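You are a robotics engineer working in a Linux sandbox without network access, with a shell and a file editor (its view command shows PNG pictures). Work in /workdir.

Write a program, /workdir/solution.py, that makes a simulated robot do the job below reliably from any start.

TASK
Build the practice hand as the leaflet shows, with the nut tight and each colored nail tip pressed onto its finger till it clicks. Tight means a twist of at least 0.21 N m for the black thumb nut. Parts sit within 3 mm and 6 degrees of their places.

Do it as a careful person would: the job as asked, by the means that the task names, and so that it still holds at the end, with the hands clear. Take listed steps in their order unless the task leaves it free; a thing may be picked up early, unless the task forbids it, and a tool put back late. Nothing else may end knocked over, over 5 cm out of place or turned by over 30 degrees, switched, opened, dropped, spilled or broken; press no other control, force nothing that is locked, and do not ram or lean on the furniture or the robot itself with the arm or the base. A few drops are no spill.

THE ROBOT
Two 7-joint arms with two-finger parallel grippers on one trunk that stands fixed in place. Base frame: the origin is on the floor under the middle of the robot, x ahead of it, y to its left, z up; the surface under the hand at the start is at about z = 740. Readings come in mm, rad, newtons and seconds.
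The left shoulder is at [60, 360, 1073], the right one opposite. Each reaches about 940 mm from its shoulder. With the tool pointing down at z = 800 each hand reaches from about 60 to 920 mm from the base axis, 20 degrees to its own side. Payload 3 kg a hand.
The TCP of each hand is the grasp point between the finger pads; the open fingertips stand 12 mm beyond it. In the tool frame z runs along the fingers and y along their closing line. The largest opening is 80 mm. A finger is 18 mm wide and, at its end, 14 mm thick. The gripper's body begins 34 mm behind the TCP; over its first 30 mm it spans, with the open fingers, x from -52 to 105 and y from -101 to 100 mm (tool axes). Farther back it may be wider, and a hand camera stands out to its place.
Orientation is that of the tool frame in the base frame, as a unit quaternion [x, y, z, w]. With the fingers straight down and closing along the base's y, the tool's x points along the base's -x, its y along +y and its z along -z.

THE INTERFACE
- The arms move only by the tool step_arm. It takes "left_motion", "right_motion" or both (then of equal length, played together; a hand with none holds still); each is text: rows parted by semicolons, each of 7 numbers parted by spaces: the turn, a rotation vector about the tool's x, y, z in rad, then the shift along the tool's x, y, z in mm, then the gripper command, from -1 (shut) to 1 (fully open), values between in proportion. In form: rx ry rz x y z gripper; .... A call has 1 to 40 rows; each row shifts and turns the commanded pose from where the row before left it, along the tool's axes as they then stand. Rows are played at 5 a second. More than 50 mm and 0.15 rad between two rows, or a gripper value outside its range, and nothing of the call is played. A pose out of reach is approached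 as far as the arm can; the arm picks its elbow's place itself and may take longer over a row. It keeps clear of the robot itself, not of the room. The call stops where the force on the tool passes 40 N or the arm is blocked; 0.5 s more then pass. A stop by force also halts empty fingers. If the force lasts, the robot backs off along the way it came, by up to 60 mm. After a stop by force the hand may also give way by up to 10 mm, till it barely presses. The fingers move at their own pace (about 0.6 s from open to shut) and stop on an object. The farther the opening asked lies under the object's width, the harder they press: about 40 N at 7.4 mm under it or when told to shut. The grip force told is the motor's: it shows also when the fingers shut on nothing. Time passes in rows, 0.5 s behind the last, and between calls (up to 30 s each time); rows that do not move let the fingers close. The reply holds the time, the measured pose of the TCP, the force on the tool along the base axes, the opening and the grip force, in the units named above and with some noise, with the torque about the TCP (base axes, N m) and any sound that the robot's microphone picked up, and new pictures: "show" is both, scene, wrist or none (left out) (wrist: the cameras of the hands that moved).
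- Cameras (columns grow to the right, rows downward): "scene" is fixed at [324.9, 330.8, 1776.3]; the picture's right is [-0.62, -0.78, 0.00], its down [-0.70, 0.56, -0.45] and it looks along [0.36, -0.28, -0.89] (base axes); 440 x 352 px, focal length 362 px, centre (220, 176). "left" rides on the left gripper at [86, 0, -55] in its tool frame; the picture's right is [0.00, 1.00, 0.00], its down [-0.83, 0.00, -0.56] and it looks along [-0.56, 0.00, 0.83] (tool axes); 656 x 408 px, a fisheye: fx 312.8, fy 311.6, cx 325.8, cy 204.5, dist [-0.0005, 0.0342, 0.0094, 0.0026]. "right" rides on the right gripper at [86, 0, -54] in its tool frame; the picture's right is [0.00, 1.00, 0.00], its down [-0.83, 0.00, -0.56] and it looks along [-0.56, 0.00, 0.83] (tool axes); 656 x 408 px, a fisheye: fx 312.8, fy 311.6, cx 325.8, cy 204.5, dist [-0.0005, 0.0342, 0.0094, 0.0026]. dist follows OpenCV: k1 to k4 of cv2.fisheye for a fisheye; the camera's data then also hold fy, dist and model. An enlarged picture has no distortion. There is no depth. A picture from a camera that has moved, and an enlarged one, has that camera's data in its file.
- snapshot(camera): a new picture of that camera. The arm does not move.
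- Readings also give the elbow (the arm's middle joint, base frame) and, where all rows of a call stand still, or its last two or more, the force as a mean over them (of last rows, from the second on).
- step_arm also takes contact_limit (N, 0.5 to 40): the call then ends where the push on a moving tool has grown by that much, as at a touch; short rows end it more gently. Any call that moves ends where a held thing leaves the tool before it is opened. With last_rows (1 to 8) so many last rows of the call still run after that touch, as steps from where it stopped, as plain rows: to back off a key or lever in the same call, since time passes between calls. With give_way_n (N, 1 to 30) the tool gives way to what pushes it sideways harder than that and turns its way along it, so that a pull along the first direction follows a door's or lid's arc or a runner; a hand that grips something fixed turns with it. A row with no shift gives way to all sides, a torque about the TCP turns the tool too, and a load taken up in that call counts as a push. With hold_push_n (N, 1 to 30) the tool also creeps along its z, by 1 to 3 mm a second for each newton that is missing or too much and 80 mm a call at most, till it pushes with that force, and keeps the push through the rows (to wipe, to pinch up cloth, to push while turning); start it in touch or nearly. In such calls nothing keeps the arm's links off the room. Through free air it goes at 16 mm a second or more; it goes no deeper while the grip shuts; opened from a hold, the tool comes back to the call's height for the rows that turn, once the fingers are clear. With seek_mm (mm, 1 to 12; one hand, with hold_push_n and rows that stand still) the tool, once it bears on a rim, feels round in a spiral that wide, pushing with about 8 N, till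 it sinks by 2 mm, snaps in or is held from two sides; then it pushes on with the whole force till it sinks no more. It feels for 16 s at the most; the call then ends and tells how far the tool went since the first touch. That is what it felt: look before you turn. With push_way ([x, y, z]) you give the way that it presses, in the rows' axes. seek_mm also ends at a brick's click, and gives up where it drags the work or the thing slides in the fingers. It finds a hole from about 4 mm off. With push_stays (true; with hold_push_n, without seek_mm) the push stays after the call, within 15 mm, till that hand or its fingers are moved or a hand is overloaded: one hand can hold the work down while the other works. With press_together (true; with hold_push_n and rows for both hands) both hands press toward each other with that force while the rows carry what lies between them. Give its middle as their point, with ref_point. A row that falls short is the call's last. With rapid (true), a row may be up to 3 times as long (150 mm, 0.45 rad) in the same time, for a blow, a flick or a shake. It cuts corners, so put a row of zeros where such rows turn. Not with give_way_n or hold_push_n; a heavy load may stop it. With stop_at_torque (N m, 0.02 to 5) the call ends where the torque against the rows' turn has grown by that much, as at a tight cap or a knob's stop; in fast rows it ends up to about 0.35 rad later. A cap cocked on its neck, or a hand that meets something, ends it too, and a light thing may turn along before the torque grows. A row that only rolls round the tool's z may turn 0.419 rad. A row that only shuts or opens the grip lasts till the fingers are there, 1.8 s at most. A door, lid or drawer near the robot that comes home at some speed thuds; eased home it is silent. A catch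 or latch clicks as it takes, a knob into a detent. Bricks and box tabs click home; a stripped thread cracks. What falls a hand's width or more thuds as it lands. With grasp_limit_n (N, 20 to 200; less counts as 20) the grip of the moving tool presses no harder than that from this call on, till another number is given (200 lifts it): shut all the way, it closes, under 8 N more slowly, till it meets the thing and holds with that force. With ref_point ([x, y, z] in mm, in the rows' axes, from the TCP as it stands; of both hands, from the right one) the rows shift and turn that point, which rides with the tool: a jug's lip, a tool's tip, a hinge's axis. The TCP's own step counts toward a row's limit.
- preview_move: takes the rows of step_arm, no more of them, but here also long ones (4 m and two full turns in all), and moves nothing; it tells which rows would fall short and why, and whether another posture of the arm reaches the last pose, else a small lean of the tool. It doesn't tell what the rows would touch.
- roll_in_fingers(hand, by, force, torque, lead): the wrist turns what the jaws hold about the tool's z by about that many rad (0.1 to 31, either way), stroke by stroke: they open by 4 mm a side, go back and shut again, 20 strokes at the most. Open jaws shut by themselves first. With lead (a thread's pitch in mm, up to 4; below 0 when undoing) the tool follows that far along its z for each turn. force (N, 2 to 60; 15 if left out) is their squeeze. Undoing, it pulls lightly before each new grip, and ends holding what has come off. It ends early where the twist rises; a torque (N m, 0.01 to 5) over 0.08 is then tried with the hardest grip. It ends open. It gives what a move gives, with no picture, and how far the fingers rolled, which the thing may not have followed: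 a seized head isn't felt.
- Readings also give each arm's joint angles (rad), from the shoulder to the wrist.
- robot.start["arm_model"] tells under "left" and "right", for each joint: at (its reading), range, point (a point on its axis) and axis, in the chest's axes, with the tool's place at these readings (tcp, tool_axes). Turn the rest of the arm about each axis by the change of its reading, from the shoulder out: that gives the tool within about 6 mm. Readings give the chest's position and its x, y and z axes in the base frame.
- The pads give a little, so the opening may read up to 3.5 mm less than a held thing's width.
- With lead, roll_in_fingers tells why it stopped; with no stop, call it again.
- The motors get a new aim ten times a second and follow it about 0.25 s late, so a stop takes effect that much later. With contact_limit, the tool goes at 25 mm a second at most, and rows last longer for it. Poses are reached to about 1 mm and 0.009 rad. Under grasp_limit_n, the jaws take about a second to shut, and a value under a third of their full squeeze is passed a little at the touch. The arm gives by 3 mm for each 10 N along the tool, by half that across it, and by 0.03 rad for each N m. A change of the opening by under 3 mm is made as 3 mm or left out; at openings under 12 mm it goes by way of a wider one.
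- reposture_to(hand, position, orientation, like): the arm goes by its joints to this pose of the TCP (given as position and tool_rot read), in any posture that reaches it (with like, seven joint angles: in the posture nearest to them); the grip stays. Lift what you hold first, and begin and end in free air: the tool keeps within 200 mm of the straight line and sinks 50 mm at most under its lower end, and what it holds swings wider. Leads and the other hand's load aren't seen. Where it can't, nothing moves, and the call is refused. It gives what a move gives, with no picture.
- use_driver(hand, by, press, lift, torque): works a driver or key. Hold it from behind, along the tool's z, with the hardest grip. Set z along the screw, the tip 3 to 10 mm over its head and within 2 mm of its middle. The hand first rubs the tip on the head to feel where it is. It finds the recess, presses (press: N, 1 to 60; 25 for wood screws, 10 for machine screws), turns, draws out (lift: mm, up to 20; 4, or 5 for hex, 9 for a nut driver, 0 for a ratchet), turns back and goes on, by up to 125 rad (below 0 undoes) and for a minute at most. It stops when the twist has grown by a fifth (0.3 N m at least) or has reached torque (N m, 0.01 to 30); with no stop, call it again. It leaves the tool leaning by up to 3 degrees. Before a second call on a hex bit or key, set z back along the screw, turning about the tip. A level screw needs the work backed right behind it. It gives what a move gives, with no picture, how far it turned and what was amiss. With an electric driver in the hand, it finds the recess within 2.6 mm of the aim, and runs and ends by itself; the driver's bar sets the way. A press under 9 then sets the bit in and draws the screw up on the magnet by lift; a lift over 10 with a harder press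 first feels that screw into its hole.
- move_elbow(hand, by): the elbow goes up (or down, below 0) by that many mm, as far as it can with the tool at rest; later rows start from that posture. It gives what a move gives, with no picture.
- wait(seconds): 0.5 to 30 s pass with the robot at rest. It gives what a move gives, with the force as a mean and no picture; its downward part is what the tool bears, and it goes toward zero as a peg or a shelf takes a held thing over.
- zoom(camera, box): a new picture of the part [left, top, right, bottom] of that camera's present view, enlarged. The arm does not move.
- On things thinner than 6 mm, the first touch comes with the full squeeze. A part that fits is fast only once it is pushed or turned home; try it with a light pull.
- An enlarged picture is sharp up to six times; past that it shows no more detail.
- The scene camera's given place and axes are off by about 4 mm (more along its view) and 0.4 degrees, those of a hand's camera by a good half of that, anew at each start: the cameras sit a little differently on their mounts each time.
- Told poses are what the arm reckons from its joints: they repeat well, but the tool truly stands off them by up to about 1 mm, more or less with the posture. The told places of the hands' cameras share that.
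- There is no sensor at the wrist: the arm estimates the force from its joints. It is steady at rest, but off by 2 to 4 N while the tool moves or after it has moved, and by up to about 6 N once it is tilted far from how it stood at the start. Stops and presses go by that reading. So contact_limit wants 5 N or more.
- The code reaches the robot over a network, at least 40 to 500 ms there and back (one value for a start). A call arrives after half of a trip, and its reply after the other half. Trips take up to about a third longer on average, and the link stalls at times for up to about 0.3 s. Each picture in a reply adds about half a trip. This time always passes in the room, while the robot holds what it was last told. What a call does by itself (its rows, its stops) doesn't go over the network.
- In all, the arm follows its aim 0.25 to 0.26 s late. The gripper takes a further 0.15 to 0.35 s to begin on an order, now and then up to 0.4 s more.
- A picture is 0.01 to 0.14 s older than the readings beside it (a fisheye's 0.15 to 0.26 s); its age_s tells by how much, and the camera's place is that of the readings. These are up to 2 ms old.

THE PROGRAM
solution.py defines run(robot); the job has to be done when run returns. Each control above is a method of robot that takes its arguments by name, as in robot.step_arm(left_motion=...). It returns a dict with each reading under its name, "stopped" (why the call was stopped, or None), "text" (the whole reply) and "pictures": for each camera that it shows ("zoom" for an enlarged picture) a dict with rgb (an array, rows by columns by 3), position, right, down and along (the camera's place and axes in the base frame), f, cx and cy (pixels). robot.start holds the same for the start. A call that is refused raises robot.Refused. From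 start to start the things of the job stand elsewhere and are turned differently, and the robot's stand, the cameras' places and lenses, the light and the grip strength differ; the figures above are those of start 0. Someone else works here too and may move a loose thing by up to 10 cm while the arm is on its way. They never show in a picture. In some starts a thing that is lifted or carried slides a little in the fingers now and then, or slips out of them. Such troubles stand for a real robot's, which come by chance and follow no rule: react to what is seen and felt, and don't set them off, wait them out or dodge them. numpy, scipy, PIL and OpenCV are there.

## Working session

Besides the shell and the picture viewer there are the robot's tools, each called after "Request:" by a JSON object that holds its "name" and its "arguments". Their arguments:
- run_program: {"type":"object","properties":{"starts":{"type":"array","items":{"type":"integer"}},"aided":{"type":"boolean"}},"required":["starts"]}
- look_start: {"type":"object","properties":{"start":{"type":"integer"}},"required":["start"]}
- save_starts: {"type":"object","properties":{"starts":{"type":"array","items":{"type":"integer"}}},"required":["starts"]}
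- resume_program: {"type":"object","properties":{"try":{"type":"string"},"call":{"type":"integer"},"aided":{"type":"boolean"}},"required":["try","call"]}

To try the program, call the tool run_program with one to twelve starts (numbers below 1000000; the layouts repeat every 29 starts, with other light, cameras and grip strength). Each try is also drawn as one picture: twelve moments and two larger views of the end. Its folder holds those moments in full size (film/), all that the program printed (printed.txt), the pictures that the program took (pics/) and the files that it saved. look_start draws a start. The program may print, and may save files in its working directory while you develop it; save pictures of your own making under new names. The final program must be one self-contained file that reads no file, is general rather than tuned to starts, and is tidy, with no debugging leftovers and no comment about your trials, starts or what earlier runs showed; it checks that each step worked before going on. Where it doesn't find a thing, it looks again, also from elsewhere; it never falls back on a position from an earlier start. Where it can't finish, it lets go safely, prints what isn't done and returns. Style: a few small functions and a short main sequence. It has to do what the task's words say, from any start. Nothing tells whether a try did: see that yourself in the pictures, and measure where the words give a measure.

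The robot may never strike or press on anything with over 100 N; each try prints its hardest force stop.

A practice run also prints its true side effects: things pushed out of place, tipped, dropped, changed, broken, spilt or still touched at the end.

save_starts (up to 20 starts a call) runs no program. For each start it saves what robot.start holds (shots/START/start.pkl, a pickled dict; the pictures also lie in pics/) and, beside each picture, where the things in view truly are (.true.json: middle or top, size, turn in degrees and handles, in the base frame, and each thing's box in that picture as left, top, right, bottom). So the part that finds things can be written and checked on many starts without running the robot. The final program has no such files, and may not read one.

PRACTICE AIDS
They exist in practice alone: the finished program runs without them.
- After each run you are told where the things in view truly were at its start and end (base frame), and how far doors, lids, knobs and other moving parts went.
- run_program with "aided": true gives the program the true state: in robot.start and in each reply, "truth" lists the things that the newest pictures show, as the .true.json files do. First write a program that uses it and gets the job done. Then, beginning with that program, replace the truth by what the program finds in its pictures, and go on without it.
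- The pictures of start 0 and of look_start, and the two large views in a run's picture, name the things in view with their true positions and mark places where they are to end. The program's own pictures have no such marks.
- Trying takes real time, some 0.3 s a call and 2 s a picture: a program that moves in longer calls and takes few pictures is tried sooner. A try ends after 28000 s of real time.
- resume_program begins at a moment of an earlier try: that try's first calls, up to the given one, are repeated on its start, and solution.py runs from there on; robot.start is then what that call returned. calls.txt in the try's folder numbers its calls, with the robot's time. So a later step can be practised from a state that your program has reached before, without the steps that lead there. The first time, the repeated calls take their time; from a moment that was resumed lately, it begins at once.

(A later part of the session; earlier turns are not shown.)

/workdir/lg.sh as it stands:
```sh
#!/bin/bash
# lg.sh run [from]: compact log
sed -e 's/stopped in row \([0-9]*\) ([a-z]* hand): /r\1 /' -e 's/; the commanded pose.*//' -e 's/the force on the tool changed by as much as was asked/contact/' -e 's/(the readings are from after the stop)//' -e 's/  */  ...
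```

Request:
{"name": "run_program", "arguments": {"starts": [76,66,68,104,22,63,70,73], "aided": true}}

```text
start 76: the program ran to its end; ended at 1053 s after 425 calls; force stops 0; side effects: none; picture: runs/040_start76/film.png
truly, at the start (base frame, mm): practice hand palm middle [771.0, 622.0, 749.0], turned -86.0 degrees; practice hand cover middle [601.0, 359.0, 746.0], turned -123.0 degrees; practice thumb middle [548.0, -40.0, 749.0], turned 156.0 degrees; practice index finger middle [747.0, -219.0, 749.0], turned -37.0 degrees; practice middle finger middle [540.0, -327.0, 749.0], turned 36.0 degrees; practice ring finger middle [713.0, -57.0, 749.0], turned 108.0 degrees; practice little finger middle [433.0, 20.0, 749.0], turned -105.0 degrees; black thumb nut middle [876.0, 520.0, 748.0], turned -64.0 degrees; teal nail tip middle [834.0, 221.0, 762.0], turned -77.0 degrees; red nail tip middle [804.0, 353.0, 762.0], turned -77.0 degrees; pink nail tip middle [824.0, 265.0, 762.0], turned -77.0 degrees; purple nail tip middle [844.0, 177.0, 762.0], turned -77.0 degrees; orange nail tip middle [814.0, 309.0, 762.0], turned -77.0 degrees
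truly, at the end (base frame, mm): practice hand palm middle [695.0, 110.0, 771.0], turned -90.0 degrees; practice hand cover middle [695.0, 110.0, 786.0], turned -90.0 degrees; practice thumb middle [673.0, 167.0, 775.0], turned -148.0 degrees; practice index finger middle [623.0, 152.0, 775.0], turned -111.0 degrees; practice middle finger middle [616.0, 123.0, 775.0], turned -96.0 degrees; practice ring finger middle [620.0, 95.0, 775.0], turned -81.0 degrees; practice little finger middle [630.0, 67.0, 775.0], turned -64.0 degrees; black thumb nut middle [691.0, 110.0, 801.0], turned -116.0 degrees; teal nail tip middle [657.0, 199.0, 782.0], turned -147.0 degrees; red nail tip middle [582.0, 166.0, 782.0], turned -112.0 degrees; pink nail tip middle [570.0, 129.0, 782.0], turned -96.0 degrees; purple nail tip middle [576.0, 88.0, 782.0], turned -82.0 degrees; orange nail tip middle [595.0, 54.0, 782.0], turned -64.0 degrees
nut: it has been moved; looking for it again
The hand is built.

start 66: the program ran to its end; ended at 1197 s after 440 calls; force stops 0; side effects: none; picture: runs/040_start66/film.png
truly, at the start (base frame, mm): practice hand palm middle [501.0, 100.0, 749.0], turned -15.0 degrees; practice hand cover middle [642.0, 333.0, 746.0], turned 34.0 degrees; practice thumb middle [604.0, -487.0, 749.0], turned -157.0 degrees; practice index finger middle [794.0, -282.0, 749.0], turned 126.0 degrees; practice middle finger middle [706.0, -224.0, 749.0], turned 1.0 degrees; practice ring finger middle [511.0, -308.0, 749.0], turned -137.0 degrees; practice little finger middle [661.0, -360.0, 749.0], turned 6.0 degrees; black thumb nut middle [747.0, 375.0, 748.0], turned 61.0 degrees; teal nail tip middle [794.0, 154.0, 762.0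], turned -84.0 degrees; red nail tip middle [780.0, 288.0, 762.0], turned -84.0 degrees; pink nail tip middle [789.0, 198.0, 762.0], turned -84.0 degrees; purple nail tip middle [799.0, 109.0, 762.0], turned -84.0 degrees; orange nail tip middle [785.0, 243.0, 762.0], turned -84.0 degrees; nail tip holder middle [791.0, 199.0, 751.0], turned -84.0 degrees; leaflet middle [942.0, 27.0, 873.0], turned -90.0 degrees
truly, at the end (base frame, mm): practice hand palm middle [695.0, -40.0, 771.0], turned -90.0 degrees; practice hand cover middle [694.0, -40.0, 786.0], turned -90.0 degrees; practice thumb middle [673.0, 16.0, 775.0], turned -148.0 degrees; practice index finger middle [623.0, 2.0, 775.0], turned -113.0 degrees; practice middle finger middle [616.0, -27.0, 775.0], turned -96.0 degrees; practice ring finger middle [620.0, -56.0, 775.0], turned -80.0 degrees; practice little finger middle [630.0, -83.0, 775.0], turned -63.0 degrees; black thumb nut middle [691.0, -40.0, 801.0], turned 6.0 degrees; teal nail tip middle [657.0, 48.0, 782.0], turned -148.0 degrees; red nail tip middle [582.0, 17.0, 782.0], turned -112.0 degrees; pink nail tip middle [570.0, -22.0, 782.0], turned -96.0 degrees; purple nail tip middle [576.0, -63.0, 782.0], turned -81.0 degrees; orange nail tip middle [596.0, -97.0, 782.0], turned -64.0 degrees
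middle: it slipped out of the jaws; looking for it again
middle: it slipped out of the jaws; looking for it again
The hand is built.

start 68: the program ran to its end; ended at 968 s after 360 calls; force stops 0; side effects: none; picture: runs/040_start68/film.png
truly, at the start (base frame, mm): practice hand palm middle [498.0, 152.0, 749.0], turned -96.0 degrees; practice hand cover middle [632.0, 358.0, 746.0], turned 167.0 degrees; practice thumb middle [661.0, -223.0, 749.0], turned 146.0 degrees; practice index finger middle [446.0, -338.0, 749.0], turned -103.0 degrees; practice middle finger middle [587.0, -279.0, 749.0], turned -21.0 degrees; practice ring finger middle [535.0, -172.0, 749.0], turned -107.0 degrees; practice little finger middle [773.0, -237.0, 749.0], turned -98.0 degrees; black thumb nut middle [679.0, 141.0, 748.0], turned 73.0 degrees; teal nail tip middle [802.0, 104.0, 762.0], turned -90.0 degrees; red nail tip middle [801.0, 239.0, 762.0], turned -90.0 degrees; pink nail tip middle [801.0, 149.0, 762.0], turned -90.0 degrees; purple nail tip middle [802.0, 59.0, 762.0], turned -90.0 degrees; orange nail tip middle [801.0, 194.0, 762.0], turned -90.0 degrees; nail tip holder middle [803.0, 149.0, 751.0], turned -90.0 degrees; leaflet middle [948.0, -50.0, 873.0], turned -88.0 degrees
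truly, at the end (base frame, mm): practice hand palm middle [645.0, -40.0, 771.0], turned -90.0 degrees; practice hand cover middle [644.0, -41.0, 786.0], turned -90.0 degrees; practice thumb middle [624.0, 17.0, 775.0], turned -148.0 degrees; practice index finger middle [573.0, 3.0, 775.0], turned -111.0 degrees; practice middle finger middle [566.0, -26.0, 775.0], turned -95.0 degrees; practice ring finger middle [569.0, -56.0, 775.0], turned -80.0 degrees; practice little finger middle [580.0, -83.0, 775.0], turned -63.0 degrees; black thumb nut middle [641.0, -40.0, 801.0], turned 27.0 degrees; teal nail tip middle [607.0, 49.0, 782.0], turned -147.0 degrees; red nail tip middle [531.0, 17.0, 782.0], turned -111.0 degrees; pink nail tip middle [520.0, -22.0, 782.0], turned -96.0 degrees; purple nail tip middle [526.0, -63.0, 782.0], turned -81.0 degrees; orange nail tip middle [546.0, -97.0, 782.0], turned -63.0 degrees
The hand is built.

start 104: the program ran to its end; ended at 940 s after 367 calls; force stops 0; side effects: none; picture: runs/040_start104/film.png
truly, at the start (base frame, mm): practice hand palm middle [540.0, 233.0, 749.0], turned -141.0 degrees; practice hand cover middle [629.0, 399.0, 746.0], turned -139.0 degrees; practice thumb middle [626.0, -144.0, 749.0], turned -144.0 degrees; practice index finger middle [644.0, -347.0, 749.0], turned -126.0 degrees; practice middle finger middle [781.0, -312.0, 749.0], turned -12.0 degrees; practice ring finger middle [501.0, -261.0, 749.0], turned -169.0 degrees; practice little finger middle [431.0, -80.0, 749.0], turned 116.0 degrees; black thumb nut middle [819.0, 413.0, 748.0], turned 165.0 degrees; teal nail tip middle [762.0, 189.0, 762.0], turned -93.0 degrees; red nail tip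 middle [768.0, 324.0, 762.0], turned -93.0 degrees; pink nail tip middle [764.0, 234.0, 762.0], turned -93.0 degrees; purple nail tip middle [760.0, 144.0, 762.0], turned -93.0 degrees; orange nail tip middle [766.0, 279.0, 762.0], turned -93.0 degrees; nail tip holder middle [766.0, 234.0, 751.0], turned -93.0 degrees
truly, at the end (base frame, mm): practice hand palm middle [644.0, 10.0, 771.0], turned -90.0 degrees; practice hand cover middle [644.0, 9.0, 786.0], turned -90.0 degrees; practice thumb middle [623.0, 67.0, 775.0], turned -149.0 degrees; practice index finger middle [572.0, 53.0, 775.0], turned -111.0 degrees; practice middle finger middle [565.0, 24.0, 775.0], turned -96.0 degrees; practice ring finger middle [569.0, -5.0, 775.0], turned -80.0 degrees; practice little finger middle [579.0, -33.0, 775.0], turned -62.0 degrees; black thumb nut middle [641.0, 10.0, 801.0], turned 116.0 degrees; teal nail tip middle [606.0, 100.0, 782.0], turned -148.0 degrees; red nail tip middle [531.0, 67.0, 782.0], turned -112.0 degrees; pink nail tip middle [518.0, 28.0, 782.0], turned -96.0 degrees; purple nail tip middle [525.0, -13.0, 782.0], turned -81.0 degrees; orange nail tip middle [544.0, -47.0, 782.0], turned -64.0 degrees
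The hand is built.

start 22: the program ran to its end; ended at 1074 s after 372 calls; force stops 1, the hardest at 40 N; side effects: none; picture: runs/040_start22/film.png
truly, at the start (base frame, mm): practice hand palm middle [614.0, 251.0, 749.0], turned -160.0 degrees; practice hand cover middle [572.0, 391.0, 746.0], turned 75.0 degrees; practice thumb middle [844.0, -177.0, 749.0], turned -3.0 degrees; practice index finger middle [614.0, -288.0, 749.0], turned 148.0 degrees; practice middle finger middle [756.0, -125.0, 749.0], turned -135.0 degrees; practice ring finger middle [623.0, -83.0, 749.0], turned 46.0 degrees; practice little finger middle [623.0, -174.0, 749.0], turned 101.0 degrees; black thumb nut middle [695.0, 447.0, 748.0], turned 82.0 degrees; teal nail tip middle [783.0, 284.0, 762.0], turned -94.0 degrees; red nail tip middle [792.0, 419.0, 762.0], turned -94.0 degrees; pink nail tip middle [786.0, 329.0, 762.0], turned -94.0 degrees; purple nail tip middle [780.0, 239.0, 762.0], turned -94.0 degrees; orange nail tip middle [789.0, 374.0, 762.0], turned -94.0 degrees; nail tip holder middle [788.0, 329.0, 751.0], turned -94.0 degrees
truly, at the end (base frame, mm): practice hand palm middle [695.0, 60.0, 771.0], turned -90.0 degrees; practice hand cover middle [695.0, 59.0, 786.0], turned -90.0 degrees; practice thumb middle [673.0, 117.0, 775.0], turned -147.0 degrees; practice index finger middle [624.0, 104.0, 775.0], turned -112.0 degrees; practice middle finger middle [617.0, 74.0, 775.0], turned -96.0 degrees; practice ring finger middle [620.0, 44.0, 775.0], turned -80.0 degrees; practice little finger middle [630.0, 18.0, 775.0], turned -63.0 degrees; black thumb nut middle [691.0, 60.0, 801.0], turned 35.0 degrees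; teal nail tip middle [656.0, 149.0, 782.0], turned -148.0 degrees; red nail tip middle [583.0, 118.0, 782.0], turned -113.0 degrees; pink nail tip middle [570.0, 79.0, 782.0], turned -96.0 degrees; purple nail tip middle [576.0, 37.0, 782.0], turned -80.0 degrees; orange nail tip middle [595.0, 4.0, 782.0], turned -64.0 degrees
palm: something is in the way of the jaws; looking for it again
The hand is built.

start 63: the program ran to its end; ended at 917 s after 346 calls; force stops 0; side effects: none; picture: runs/040_start63/film.png
truly, at the start (base frame, mm): practice hand palm middle [611.0, 450.0, 749.0], turned -86.0 degrees; practice hand cover middle [557.0, 304.0, 746.0], turned -53.0 degrees; practice thumb middle [762.0, -287.0, 749.0], turned -4.0 degrees; practice index finger middle [435.0, -386.0, 749.0], turned 62.0 degrees; practice middle finger middle [620.0, -292.0, 749.0], turned -5.0 degrees; practice ring finger middle [739.0, -181.0, 749.0], turned 135.0 degrees; practice little finger middle [677.0, -528.0, 749.0], turned -25.0 degrees; black thumb nut middle [483.0, 182.0, 748.0], turned 15.0 degrees; teal nail tip middle [790.0, 167.0, 762.0], turned -89.0 degrees; red nail tip middle [788.0, 302.0, 762.0], turned -89.0 degrees; pink nail tip middle [789.0, 212.0, 762.0], turned -89.0 degrees; purple nail tip middle [790.0, 122.0, 762.0], turned -89.0 degrees; orange nail tip middle [789.0, 257.0, 762.0], turned -89.0 degrees; nail tip holder middle [791.0, 212.0, 751.0], turned -89.0 degrees
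truly, at the end (base frame, mm): practice hand palm middle [695.0, -40.0, 771.0], turned -90.0 degrees; practice hand cover middle [695.0, -41.0, 786.0], turned -90.0 degrees; practice thumb middle [674.0, 16.0, 775.0], turned -148.0 degrees; practice index finger middle [623.0, 2.0, 775.0], turned -112.0 degrees; practice middle finger middle [617.0, -27.0, 775.0], turned -96.0 degrees; practice ring finger middle [620.0, -56.0, 775.0], turned -80.0 degrees; practice little finger middle [630.0, -83.0, 775.0], turned -63.0 degrees; black thumb nut middle [691.0, -40.0, 801.0], turned -41.0 degrees; teal nail tip middle [657.0, 49.0, 782.0], turned -148.0 degrees; red nail tip middle [582.0, 17.0, 782.0], turned -112.0 degrees; pink nail tip middle [570.0, -22.0, 782.0], turned -97.0 degrees; purple nail tip middle [576.0, -64.0, 782.0], turned -80.0 degrees; orange nail tip middle [595.0, -96.0, 782.0], turned -64.0 degrees
The hand is built.

start 70: the program ran to its end; ended at 1062 s after 425 calls; force stops 0; side effects: none; picture: runs/040_start70/film.png
truly, at the start (base frame, mm): practice hand palm middle [705.0, 173.0, 749.0], turned 65.0 degrees; practice hand cover middle [633.0, 309.0, 746.0], turned 16.0 degrees; practice thumb middle [716.0, -270.0, 749.0], turned 135.0 degrees; practice index finger middle [798.0, -269.0, 749.0], turned 156.0 degrees; practice middle finger middle [759.0, -396.0, 749.0], turned 82.0 degrees; practice ring finger middle [819.0, -155.0, 749.0], turned 142.0 degrees; practice little finger middle [650.0, -402.0, 749.0], turned 76.0 degrees; black thumb nut middle [736.0, 408.0, 748.0], turned -90.0 degrees; teal nail tip middle [825.0, 200.0, 762.0], turned -91.0 degrees; red nail tip middle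 [826.0, 335.0, 762.0], turned -91.0 degrees; pink nail tip middle [825.0, 245.0, 762.0], turned -91.0 degrees; purple nail tip middle [824.0, 155.0, 762.0], turned -91.0 degrees; orange nail tip middle [826.0, 290.0, 762.0], turned -91.0 degrees; nail tip holder middle [827.0, 245.0, 751.0], turned -91.0 degrees
truly, at the end (base frame, mm): practice hand palm middle [745.0, -39.0, 771.0], turned -91.0 degrees; practice hand cover middle [744.0, -40.0, 786.0], turned -90.0 degrees; practice thumb middle [723.0, 17.0, 775.0], turned -147.0 degrees; practice index finger middle [673.0, 3.0, 775.0], turned -112.0 degrees; practice middle finger middle [666.0, -26.0, 775.0], turned -95.0 degrees; practice ring finger middle [670.0, -55.0, 775.0], turned -79.0 degrees; practice little finger middle [680.0, -83.0, 775.0], turned -62.0 degrees; black thumb nut middle [741.0, -40.0, 801.0], turned -154.0 degrees; teal nail tip middle [706.0, 49.0, 782.0], turned -146.0 degrees; red nail tip middle [632.0, 17.0, 782.0], turned -111.0 degrees; pink nail tip middle [620.0, -22.0, 782.0], turned -96.0 degrees; purple nail tip middle [626.0, -63.0, 782.0], turned -80.0 degrees; orange nail tip middle [645.0, -97.0, 782.0], turned -64.0 degrees
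little: it slipped out of the jaws; looking for it again
orange: it slipped out of the jaws; looking for it again
The hand is built.

start 73: the program ran to its end; ended at 1095 s after 440 calls; force stops 0; side effects: none; picture: runs/040_start73/film.png
truly, at the start (base frame, mm): practice hand palm middle [529.0, 161.0, 749.0], turned 7.0 degrees; practice hand cover middle [576.0, 350.0, 746.0], turned 90.0 degrees; practice thumb middle [778.0, -86.0, 749.0], turned 17.0 degrees; practice index finger middle [774.0, -297.0, 749.0], turned -15.0 degrees; practice middle finger middle [636.0, -402.0, 749.0], turned 32.0 degrees; practice ring finger middle [525.0, -153.0, 749.0], turned -139.0 degrees; practice little finger middle [764.0, -528.0, 749.0], turned -79.0 degrees; black thumb nut middle [891.0, 254.0, 748.0], turned -96.0 degrees; teal nail tip middle [764.0, 169.0, 762.0], turned -89.0 degrees; red nail tip middle [762.0, 304.0, 762.0], turned -89.0 degrees; pink nail tip middle [763.0, 214.0, 762.0], turned -89.0 degrees; purple nail tip middle [765.0, 124.0, 762.0], turned -89.0 degrees; orange nail tip middle [763.0, 259.0, 762.0], turned -89.0 degrees; nail tip holder middle [765.0, 214.0, 751.0], turned -89.0 degrees
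truly, at the end (base frame, mm): practice hand palm middle [694.0, -40.0, 771.0], turned -89.0 degrees; practice hand cover middle [694.0, -41.0, 786.0], turned -90.0 degrees; practice thumb middle [673.0, 17.0, 775.0], turned -149.0 degrees; practice index finger middle [622.0, 2.0, 775.0], turned -112.0 degrees; practice middle finger middle [615.0, -27.0, 775.0], turned -95.0 degrees; practice ring finger middle [619.0, -56.0, 775.0], turned -80.0 degrees; practice little finger middle [629.0, -84.0, 775.0], turned -63.0 degrees; black thumb nut middle [691.0, -40.0, 801.0], turned -148.0 degrees; teal nail tip middle [656.0, 49.0, 782.0], turned -148.0 degrees; red nail tip middle [581.0, 17.0, 782.0], turned -112.0 degrees; pink nail tip middle [569.0, -23.0, 782.0], turned -96.0 degrees; purple nail tip middle [575.0, -62.0, 782.0], turned -81.0 degrees; orange nail tip middle [595.0, -98.0, 782.0], turned -64.0 degrees
thumb: the jaws did not get it; looking for it again
thumb: it has been moved; looking for it again
The hand is built.
```

```bash
cd /workdir; for d in runs/040_*; do echo "== $d"; ./lg.sh ${d#runs/} | grep -E "hold_push|40 N" | sed "s/left {'hold_push_n': //; s/STOP None//; s/{}//; s/ t [0-9.]*//" | cut -c1-130; done | head -150
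```

```text
== runs/040_start104
[240] 13} [533.5, 65.1, 792.3] F [-2.2, 0.5, 13.6] w 13.9  
[241] 18} [533.1, 65.3, 791.3] F [-6.0, 2.7, 19.1] w 14.1  {'heard': 'snap'}
[242] 6} [533.0, 65.5, 791.4] F [0.9, -1.4, 4.5] w 14.1  
[267] 13} [609.4, 98.6, 791.9] F [-5.2, 1.8, 12.3] w 14.3  
[268] 18} [609.2, 98.7, 790.9] F [-6.3, 4.6, 16.9] w 14.3  {'heard': 'snap'}
[269] 6} [608.8, 98.6, 791.1] F [-1.8, 2.5, 6.2] w 14.3  
[298] 13} [547.1, -48.0, 792.0] F [-2.3, 1.7, 12.7] w 14.3  
[299] 18} [547.3, -48.7, 790.8] F [-1.8, 2.9, 18.0] w 14.3  {'heard': 'snap'}
[300] 6} [547.1, -48.2, 791.0] F [0.0, 0.4, 6.2] w 14.3  
[328] 13} [528.6, -13.4, 792.1] F [-4.5, 4.3, 14.5] w 14.3  
[329] 18} [528.1, -13.6, 791.0] F [-7.1, 3.4, 17.3] w 14.3  {'heard': 'snap'}
[330] 6} [528.0, -13.5, 791.1] F [-3.3, 0.9, 6.2] w 14.3  
[358] 13} [520.4, 27.5, 792.1] F [-3.8, 2.4, 11.6] w 14.1  
[359] 18} [520.4, 27.5, 791.3] F [-7.2, 2.6, 18.9] w 14.1  {'heard': 'snap'}
[360] 6} [520.3, 27.8, 791.4] F [-1.5, 0.6, 5.1] w 14.1  
== runs/040_start22
[88] right  [619.7, 102.5, 777.9] F [-0.1, 1.4, -0.3] w 20.4 STOP r1 the force on the tool passed its limit at 40 N 
[252] 13} [585.9, 116.1, 792.2] F [-0.7, 1.9, 11.6] w 14.3  
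[253] 18} [585.3, 116.3, 791.0] F [-4.8, 2.2, 16.7] w 14.3  {'heard': 'snap'}
[254] 6} [585.3, 116.5, 791.1] F [-0.7, 0.1, 7.2] w 14.3  
[279] 13} [658.8, 146.1, 792.4] F [-2.7, 1.3, 14.5] w 13.9  
[280] 18} [658.9, 146.3, 791.5] F [-2.8, 2.0, 17.0] w 13.9  {'heard': 'snap'}
[281] 6} [658.4, 146.2, 791.6] F [0.1, 1.4, 5.8] w 14.3  
[306] 13} [598.8, 1.7, 792.3] F [-2.7, -1.0, 11.8] w 14.3  
[307] 18} [598.6, 1.5, 791.0] F [-4.5, -0.7, 16.0] w 14.3  {'heard': 'snap'}
[308] 6} [598.4, 2.0, 791.1] F [-2.4, -1.5, 6.6] w 14.3  
[336] 13} [579.7, 36.8, 792.9] F [-2.5, -0.1, 12.6] w 13.9  
[337] 18} [579.3, 36.6, 791.8] F [-5.2, 1.5, 17.8] w 13.9  {'heard': 'snap'}
[338] 6} [579.2, 37.0, 791.9] F [-1.1, -0.8, 6.7] w 13.9  
[363] 13} [572.2, 78.2, 792.3] F [-2.2, 0.2, 12.8] w 14.3  
[364] 18} [571.8, 78.0, 791.4] F [-5.1, 1.4, 17.1] w 14.3  {'heard': 'snap'}
[365] 6} [571.8, 78.2, 791.5] F [-0.9, -1.0, 7.2] w 14.3  
== runs/040_start63
[233] 13} [584.4, 15.4, 790.8] F [-6.4, 2.9, 12.1] w 14.3  {'heard': 'snap'}
[234] 6} [584.3, 15.3, 790.8] F [-4.0, 1.1, 5.8] w 14.3  
[258] 13} [658.9, 45.7, 791.3] F [-3.7, 6.0, 12.8] w 14.3  {'heard': 'snap'}
[259] 6} [658.7, 45.7, 791.5] F [-0.9, 4.2, 5.4] w 14.3  
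[284] 13} [597.8, -97.0, 791.0] F [-5.7, 1.2, 13.2] w 14.3  {'heard': 'snap'}
[285] 6} [597.7, -96.9, 791.0] F [-3.1, -0.7, 6.0] w 14.3  
[313] 13} [579.4, -63.3, 791.5] F [-7.2, 3.3, 11.9] w 14.3  {'heard': 'snap'}
[314] 6} [579.4, -63.3, 791.5] F [-5.1, 1.8, 6.9] w 14.3  
[338] 13} [571.6, -22.4, 791.2] F [-6.3, 2.9, 13.3] w 14.3  {'heard': 'snap'}
[339] 6} [571.6, -22.3, 791.3] F [-2.8, 0.3, 5.0] w 14.3  
== runs/040_start66
[316] 13} [585.6, 15.4, 791.9] F [-2.2, 3.3, 13.0] w 14.2  
[317] 18} [585.5, 15.3, 791.0] F [-6.2, 5.7, 18.3] w 14.2  {'heard': 'snap'}
[318] 6} [585.4, 15.3, 791.1] F [1.2, 1.1, 5.0] w 14.2  
[343] 13} [659.1, 46.4, 792.0] F [0.2, 2.5, 12.6] w 14.2  
[344] 18} [659.1, 46.5, 790.7] F [-0.6, 4.6, 14.0] w 14.2  {'heard': 'snap'}
[345] 6} [658.9, 46.6, 790.8] F [2.3, 1.1, 5.2] w 14.4  
[373] 13} [597.6, -98.0, 791.6] F [-3.9, 1.2, 15.4] w 14.1  {'heard': 'snap'}
[374] 6} [597.5, -97.8, 791.6] F [-0.5, -1.2, 6.0] w 14.1  
[403] 13} [579.0, -64.9, 794.0] F [-4.0, 1.4, 12.6] w 13.5  
[404] 18} [578.7, -65.2, 792.8] F [-4.6, 0.8, 14.1] w 13.7  {'heard': 'snap'}
[405] 6} [578.7, -65.1, 792.8] F [-1.5, 0.4, 6.3] w 13.7  
[432] 13} [571.7, -22.5, 792.2] F [-4.0, 3.3, 12.1] w 13.9  {'heard': 'snap'}
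[433] 6} [571.7, -22.5, 792.3] F [-1.5, 1.5, 5.8] w 13.9  
== runs/040_start68
[240] 13} [534.2, 15.4, 793.2] F [0.6, -0.5, 12.2] w 14.2  
[241] 18} [534.3, 15.1, 792.0] F [-4.1, 0.8, 19.1] w 14.2  {'heard': 'snap'}
[242] 6} [533.6, 15.7, 792.2] F [0.2, -2.1, 6.2] w 14.2  
[267] 13} [608.8, 46.5, 793.0] F [-2.3, 0.9, 12.8] w 14.2  
[268] 18} [608.8, 47.2, 792.3] F [-4.1, 3.6, 15.9] w 14.2  {'heard': 'snap'}
[269] 6} [608.5, 47.1, 792.4] F [-0.6, -0.1, 5.4] w 14.2  
[294] 13} [548.0, -96.8, 791.5] F [-2.9, 1.1, 13.2] w 14.0  {'heard': 'snap'}
[295] 6} [547.9, -96.7, 791.6] F [-1.0, -0.7, 6.1] w 14.0  
[321] 13} [528.2, -65.3, 793.6] F [0.7, 1.8, 13.1] w 14.0  
[322] 18} [528.7, -65.6, 792.8] F [-4.9, 3.4, 18.5] w 14.0  {'heard': 'snap'}
[323] 6} [528.4, -65.3, 792.9] F [1.2, -0.4, 5.6] w 14.0  
[351] 13} [522.6, -22.9, 793.2] F [-5.9, 1.0, 13.3] w 14.2  
[352] 18} [522.1, -23.0, 792.3] F [-4.4, 0.3, 14.3] w 14.0  {'heard': 'snap'}
[353] 6} [522.2, -22.8, 792.3] F [-2.5, -0.7, 7.2] w 14.2  
== runs/040_start70
[287] 13} [635.9, 17.4, 791.7] F [-4.0, 2.9, 12.4] w 13.9  
[288] 18} [635.5, 17.3, 790.9] F [-7.8, 7.2, 17.9] w 13.9  {'heard': 'snap'}
[289] 6} [635.5, 17.4, 791.0] F [-2.6, 4.3, 6.2] w 13.9  
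[316] 13} [709.4, 46.2, 792.1] F [-2.9, 4.5, 12.8] w 14.3  
[317] 18} [709.7, 46.8, 790.8] F [-3.2, 5.7, 15.5] w 14.3  {'heard': 'snap'}
[318] 6} [709.5, 46.9, 790.9] F [0.1, 2.1, 5.1] w 14.3  
[363] 13} [647.4, -96.8, 792.5] F [-5.2, 3.0, 12.8] w 13.6  {'heard': 'snap'}
[364] 6} [647.4, -96.6, 792.6] F [-2.9, 0.6, 5.0] w 13.6  
[388] 13} [629.1, -62.5, 791.2] F [-4.3, 3.1, 12.7] w 13.9  {'heard': 'snap'}
[389] 6} [629.0, -62.3, 791.3] F [0.1, 0.0, 5.2] w 13.9  
[413] 13} [621.9, -22.6, 792.9] F [-6.7, 3.9, 13.9] w 13.9  
[414] 18} [621.5, -23.0, 792.1] F [-8.7, 4.7, 17.5] w 13.9  {'heard': 'snap'}
[415] 6} [621.5, -22.8, 792.3] F [-2.2, 1.2, 5.4] w 13.9  
== runs/040_start73
[318] 13} [583.3, 15.1, 791.7] F [-2.2, 2.5, 11.9] w 14.4  
[319] 18} [582.8, 15.0, 790.2] F [-5.7, 5.7, 18.6] w 13.7  {'heard': 'snap'}
[320] 6} [582.8, 15.2, 790.3] F [0.6, 1.1, 5.8] w 13.7  
[348] 13} [658.6, 48.2, 791.6] F [-0.9, 4.1, 9.7] w 14.1  {'heard': 'snap'}
[349] 6} [658.4, 48.2, 791.6] F [0.1, 3.2, 6.0] w 14.1  
[376] 13} [596.4, -97.3, 790.4] F [-0.4, 2.4, 12.3] w 14.1  {'heard': 'snap'}
[377] 6} [596.4, -96.9, 790.5] F [1.6, 0.8, 5.3] w 14.1  
[402] 13} [578.4, -64.8, 792.6] F [-3.0, 1.9, 12.6] w 14.1  
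[403] 18} [578.0, -64.9, 791.3] F [-5.9, 2.6, 18.4] w 14.1  {'heard': 'snap'}
[404] 6} [578.0, -64.7, 791.4] F [-2.3, 0.7, 6.2] w 14.1  
[431] 13} [571.0, -22.5, 792.8] F [-3.8, 3.0, 13.4] w 14.1  
[432] 18} [570.7, -22.7, 791.9] F [-5.2, 3.7, 17.6] w 14.1  {'heard': 'snap'}
[433] 6} [570.7, -22.6, 792.0] F [-0.5, 0.8, 5.4] w 14.1  
== runs/040_start76
[291] 13} [585.4, 164.1, 793.3] F [-2.7, 1.3, 11.6] w 14.0  {'heard': 'snap'}
[292] 6} [585.4, 164.2, 793.4] F [-1.0, 0.4, 7.1] w 14.0  
[329] 13} [660.0, 196.4, 793.6] F [-2.6, 2.8, 13.0] w 14.2  
[330] 18} [659.8, 196.9, 792.4] F [-5.7, 5.2, 17.8] w 14.4  {'heard': 'snap'}
[331] 6} [659.6, 196.9, 792.5] F [-1.2, 3.0, 5.8] w 14.4  
[359] 13} [597.6, 51.2, 792.1] F [-1.5, 0.1, 12.9] w 14.0  {'heard': 'snap'}
[360] 6} [597.6, 51.3, 792.1] F [1.3, -1.2, 5.1] w 14.0  
[388] 13} [578.1, 87.6, 791.7] F [-0.7, 0.4, 12.7] w 14.0  {'heard': 'snap'}
[389] 6} [578.1, 87.6, 791.8] F [1.3, -0.4, 6.4] w 14.0  
[413] 13} [571.4, 126.6, 793.8] F [-6.0, 2.6, 14.2] w 14.0  
[414] 18} [570.9, 126.6, 792.9] F [-6.9, 2.4, 16.0] w 14.0  {'heard': 'snap'}
[415] 6} [570.9, 126.7, 793.0] F [-2.2, 0.1, 5.2] w 14.0  
```

```bash
cd /workdir; ./lg.sh 040_start22 | grep -v best | grep -B8 -A8 "in the way" | cut -c1-200; echo; ./lg.sh 040_start73 | grep -v best | sed -n '/fetch_out thumb/,/build_in palm/p' | cut -c1-200 | head -60
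```

```text
[16] ===== fetch_out ring
[16] ===== fetch_out middle
[16] ===== fetch_out cover
[16] ===== fetch_out nut
[16] ===== build_in palm
[19] TRANSFER palm left roll 0 grip [33. 0. 17. 0. 0. 0.] there [0. 0. 0. 0. 0. 0.] open 62
[21] fit v9 palm moved [ 0.15 0.39 0.27 -0. 0. 0.04] at [613.07 254.44 740.36 0. 0. -70.09] sup 0.94
[23] left cl9 t 62.3 [624.5, 223.1, 770.3] F [-0.7, -0.6, 1.2] w 61.9 STOP r7 contact
[23] LOST palm something is in the way of the jaws
[28] colour 0.92
[30] gap -1.0 [-0.15 0.16 0.04]
[30] EXAMINE palm [570.07 265.41 740.2 0. 0. -68.5 ] sup 0.98 0.99 []
[30] TRUTH palm mine-true [-0.46 -0.31 -0.3 ] yaw 0.5 tilt 0 true [572.0, 262.0, 749.0] -159.0 [740.0, 758.0]
[30] TRANSFER palm left roll 0 grip [33. 0. 17. 0. 0. 0.] there [0. 0. 0. 0. 0. 0.] open 62
[32] fit v12 palm moved [0.21 0.03 0.19 0. 0. 0.03] at [570.18 265.23 740.4 0. 0. -68.47] sup 0.94
[34] left cl9 t 85.5 [581.7, 234.2, 757.4] F [0.0, 0.4, 1.7] w 61.9 STOP None {}
[35] fit v13 palm moved [ 0.21 0. -0.01 0. 0. -0. ] at [570.26 265.04 740.39 0. 0. -68.48] sup 0.98

[16] ===== fetch_out thumb
[20] TRANSFER thumb right roll 0 grip [-43.9 0. 14. 0. 0. 180. ] there [ 0. 0. 0. -0. -0. 60.] open 80
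[22] fit v9 thumb moved [-0.02 0.14 0.25 -0. 0. -0.04] at [768.89 -69.69 740.77 -0. 0. 107. ] sup 0.96
[24] right cl9 t 81.3 [781.4, -111.8, 754.7] F [0.2, 1.2, -0.5] w 80.2 STOP None {}
[25] fit v10 thumb moved [ 0.01 -0.34 -0.33 0. 0. 0.13] at [769.21 -69.58 740.44 -0. 0. 107.13] sup 0.90
[25] TRUTH thumb mine-true [-0.15 -1.29 0.29] yaw 0.1 tilt 0 true [778.0, -86.0, 749.0] 17.0 [740.0, 758.0]
[28] LOST thumb the jaws did not get it
[33] colour 0.71
[35] gap -1.8 [-0.3 -0.41 0.14]
[35] EXAMINE thumb [765.64 -76.09 740.13 -0. 0. 116.89] sup 0.93 0.96 []
[35] TRUTH thumb mine-true [ 0.16 -2.08 -0.02] yaw -0.1 tilt 0 true [777.0, -90.0, 749.0] 27.0 [740.0, 758.0]
[35] TRANSFER thumb right roll 0 grip [-15. 0. 14. 0. 0. 180.] there [-0. 0. 0. 0. 0. 60.] open 79
[37] fit v13 thumb moved [ 0.73 -0.49 0.55 -0. 0. -0.04] at [765.75 -75.22 740.68 -0. 0. 116.85] sup 0.95
[39] right cl9 t 116.6 [772.0, -89.3, 754.5] F [-0.8, 0.9, 0.5] w 80.2 STOP None {}
[40] fit v14 thumb moved [ 0.16 0.41 -0.37 0. 0. 0.14] at [765.31 -75.26 740.32 -0. 0. 116.99] sup 0.91
[40] TRUTH thumb mine-true [-0.15 -1.23 0.17] yaw -0.0 tilt 0 true [777.0, -90.0, 749.0] 27.0 [740.0, 758.0]
[42] ASIDE thumb [ 680.54 -220.28 740.13 0. 0. 180. ] roll 0 drop 0.0
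[44] right cl6 t 126.7 [695.8, -219.8, 754.1] F [-2.2, 1.1, 0.6] w 12.9 STOP r9 contact
[44] down -0.21288445798097655 gap -0.3
[46] ===== fetch_out little
[46] ===== fetch_out ring
[46] ===== fetch_out middle
[46] ===== fetch_out cover
[46] ===== fetch_out nut
[46] ===== build_in palm
```

```bash
cd /workdir && ./mkfinal.sh && python3 unused.py; cp solution.py old/final041.py; wc -l solution.py; cat mkfinal.sh; ls
```

```text
1511 solution.py
unused def run
unused def __post_init__
unused locals spot {'merit'}
longest line 135
[('fit', 28), ('grasp', 28), ('hand_over', 26), ('examine', 26)]
1511 solution.py
#!/bin/bash
cat src/[a-w]_*.py | grep -v ' #D$' > solution.py; python3 -c "import ast;ast.parse(open('solution.py').read())"; python3 -m pyflakes solution.py 2>/dev/null; wc -l solution.py
after.sh
calL.pkl
calL2.pkl
dev.py
devfit.py
e1.py
e2.py
e3.py
e4.py
e5.py
e6.py
e7.py
e8.py
ed.py
ends035.txt
ends036.txt
ends037.txt
ends038.txt
exp1.py
fing.pkl
fing2.pkl
fit2.py
fit2_stand.py
fit3.py
fit_cover.py
fit_fing.py
fit_fing2.py
fit_jaw.py
fit_nail.py
fit_palm.py
fit_stand.py
lay.py
layouts.pkl
lg.sh
lib0.py
meas.py
mk.sh
mkfinal.sh
mklay.py
mont.py
mz.py
nail.pkl
nailstat.py
old
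pics
pk.py
plan.py
pos8.pkl
runs
s1.txt
s2.txt
shots
simplan.py
solution.py
src
st1.py
stand.pkl
start0
t1.py
t10.py
t11.py
t12.py
t13.py
t14.pkl
t14.py
t15.py
t16.py
t17.py
t18.py
t19.py
t2.py
t20.py
t21.py
t22.py
t23.py
t24.py
t25.py
t26.py
t27.py
t27b.py
t28.py
t29.py
t3.py
t30.py
t31.py
t32.py
t33.py
t34.py
t35.py
t4.py
t5.py
t6.py
t7.py
t8.py
t9.py
tools.py
track.py
unused.py
v
vv.py
```

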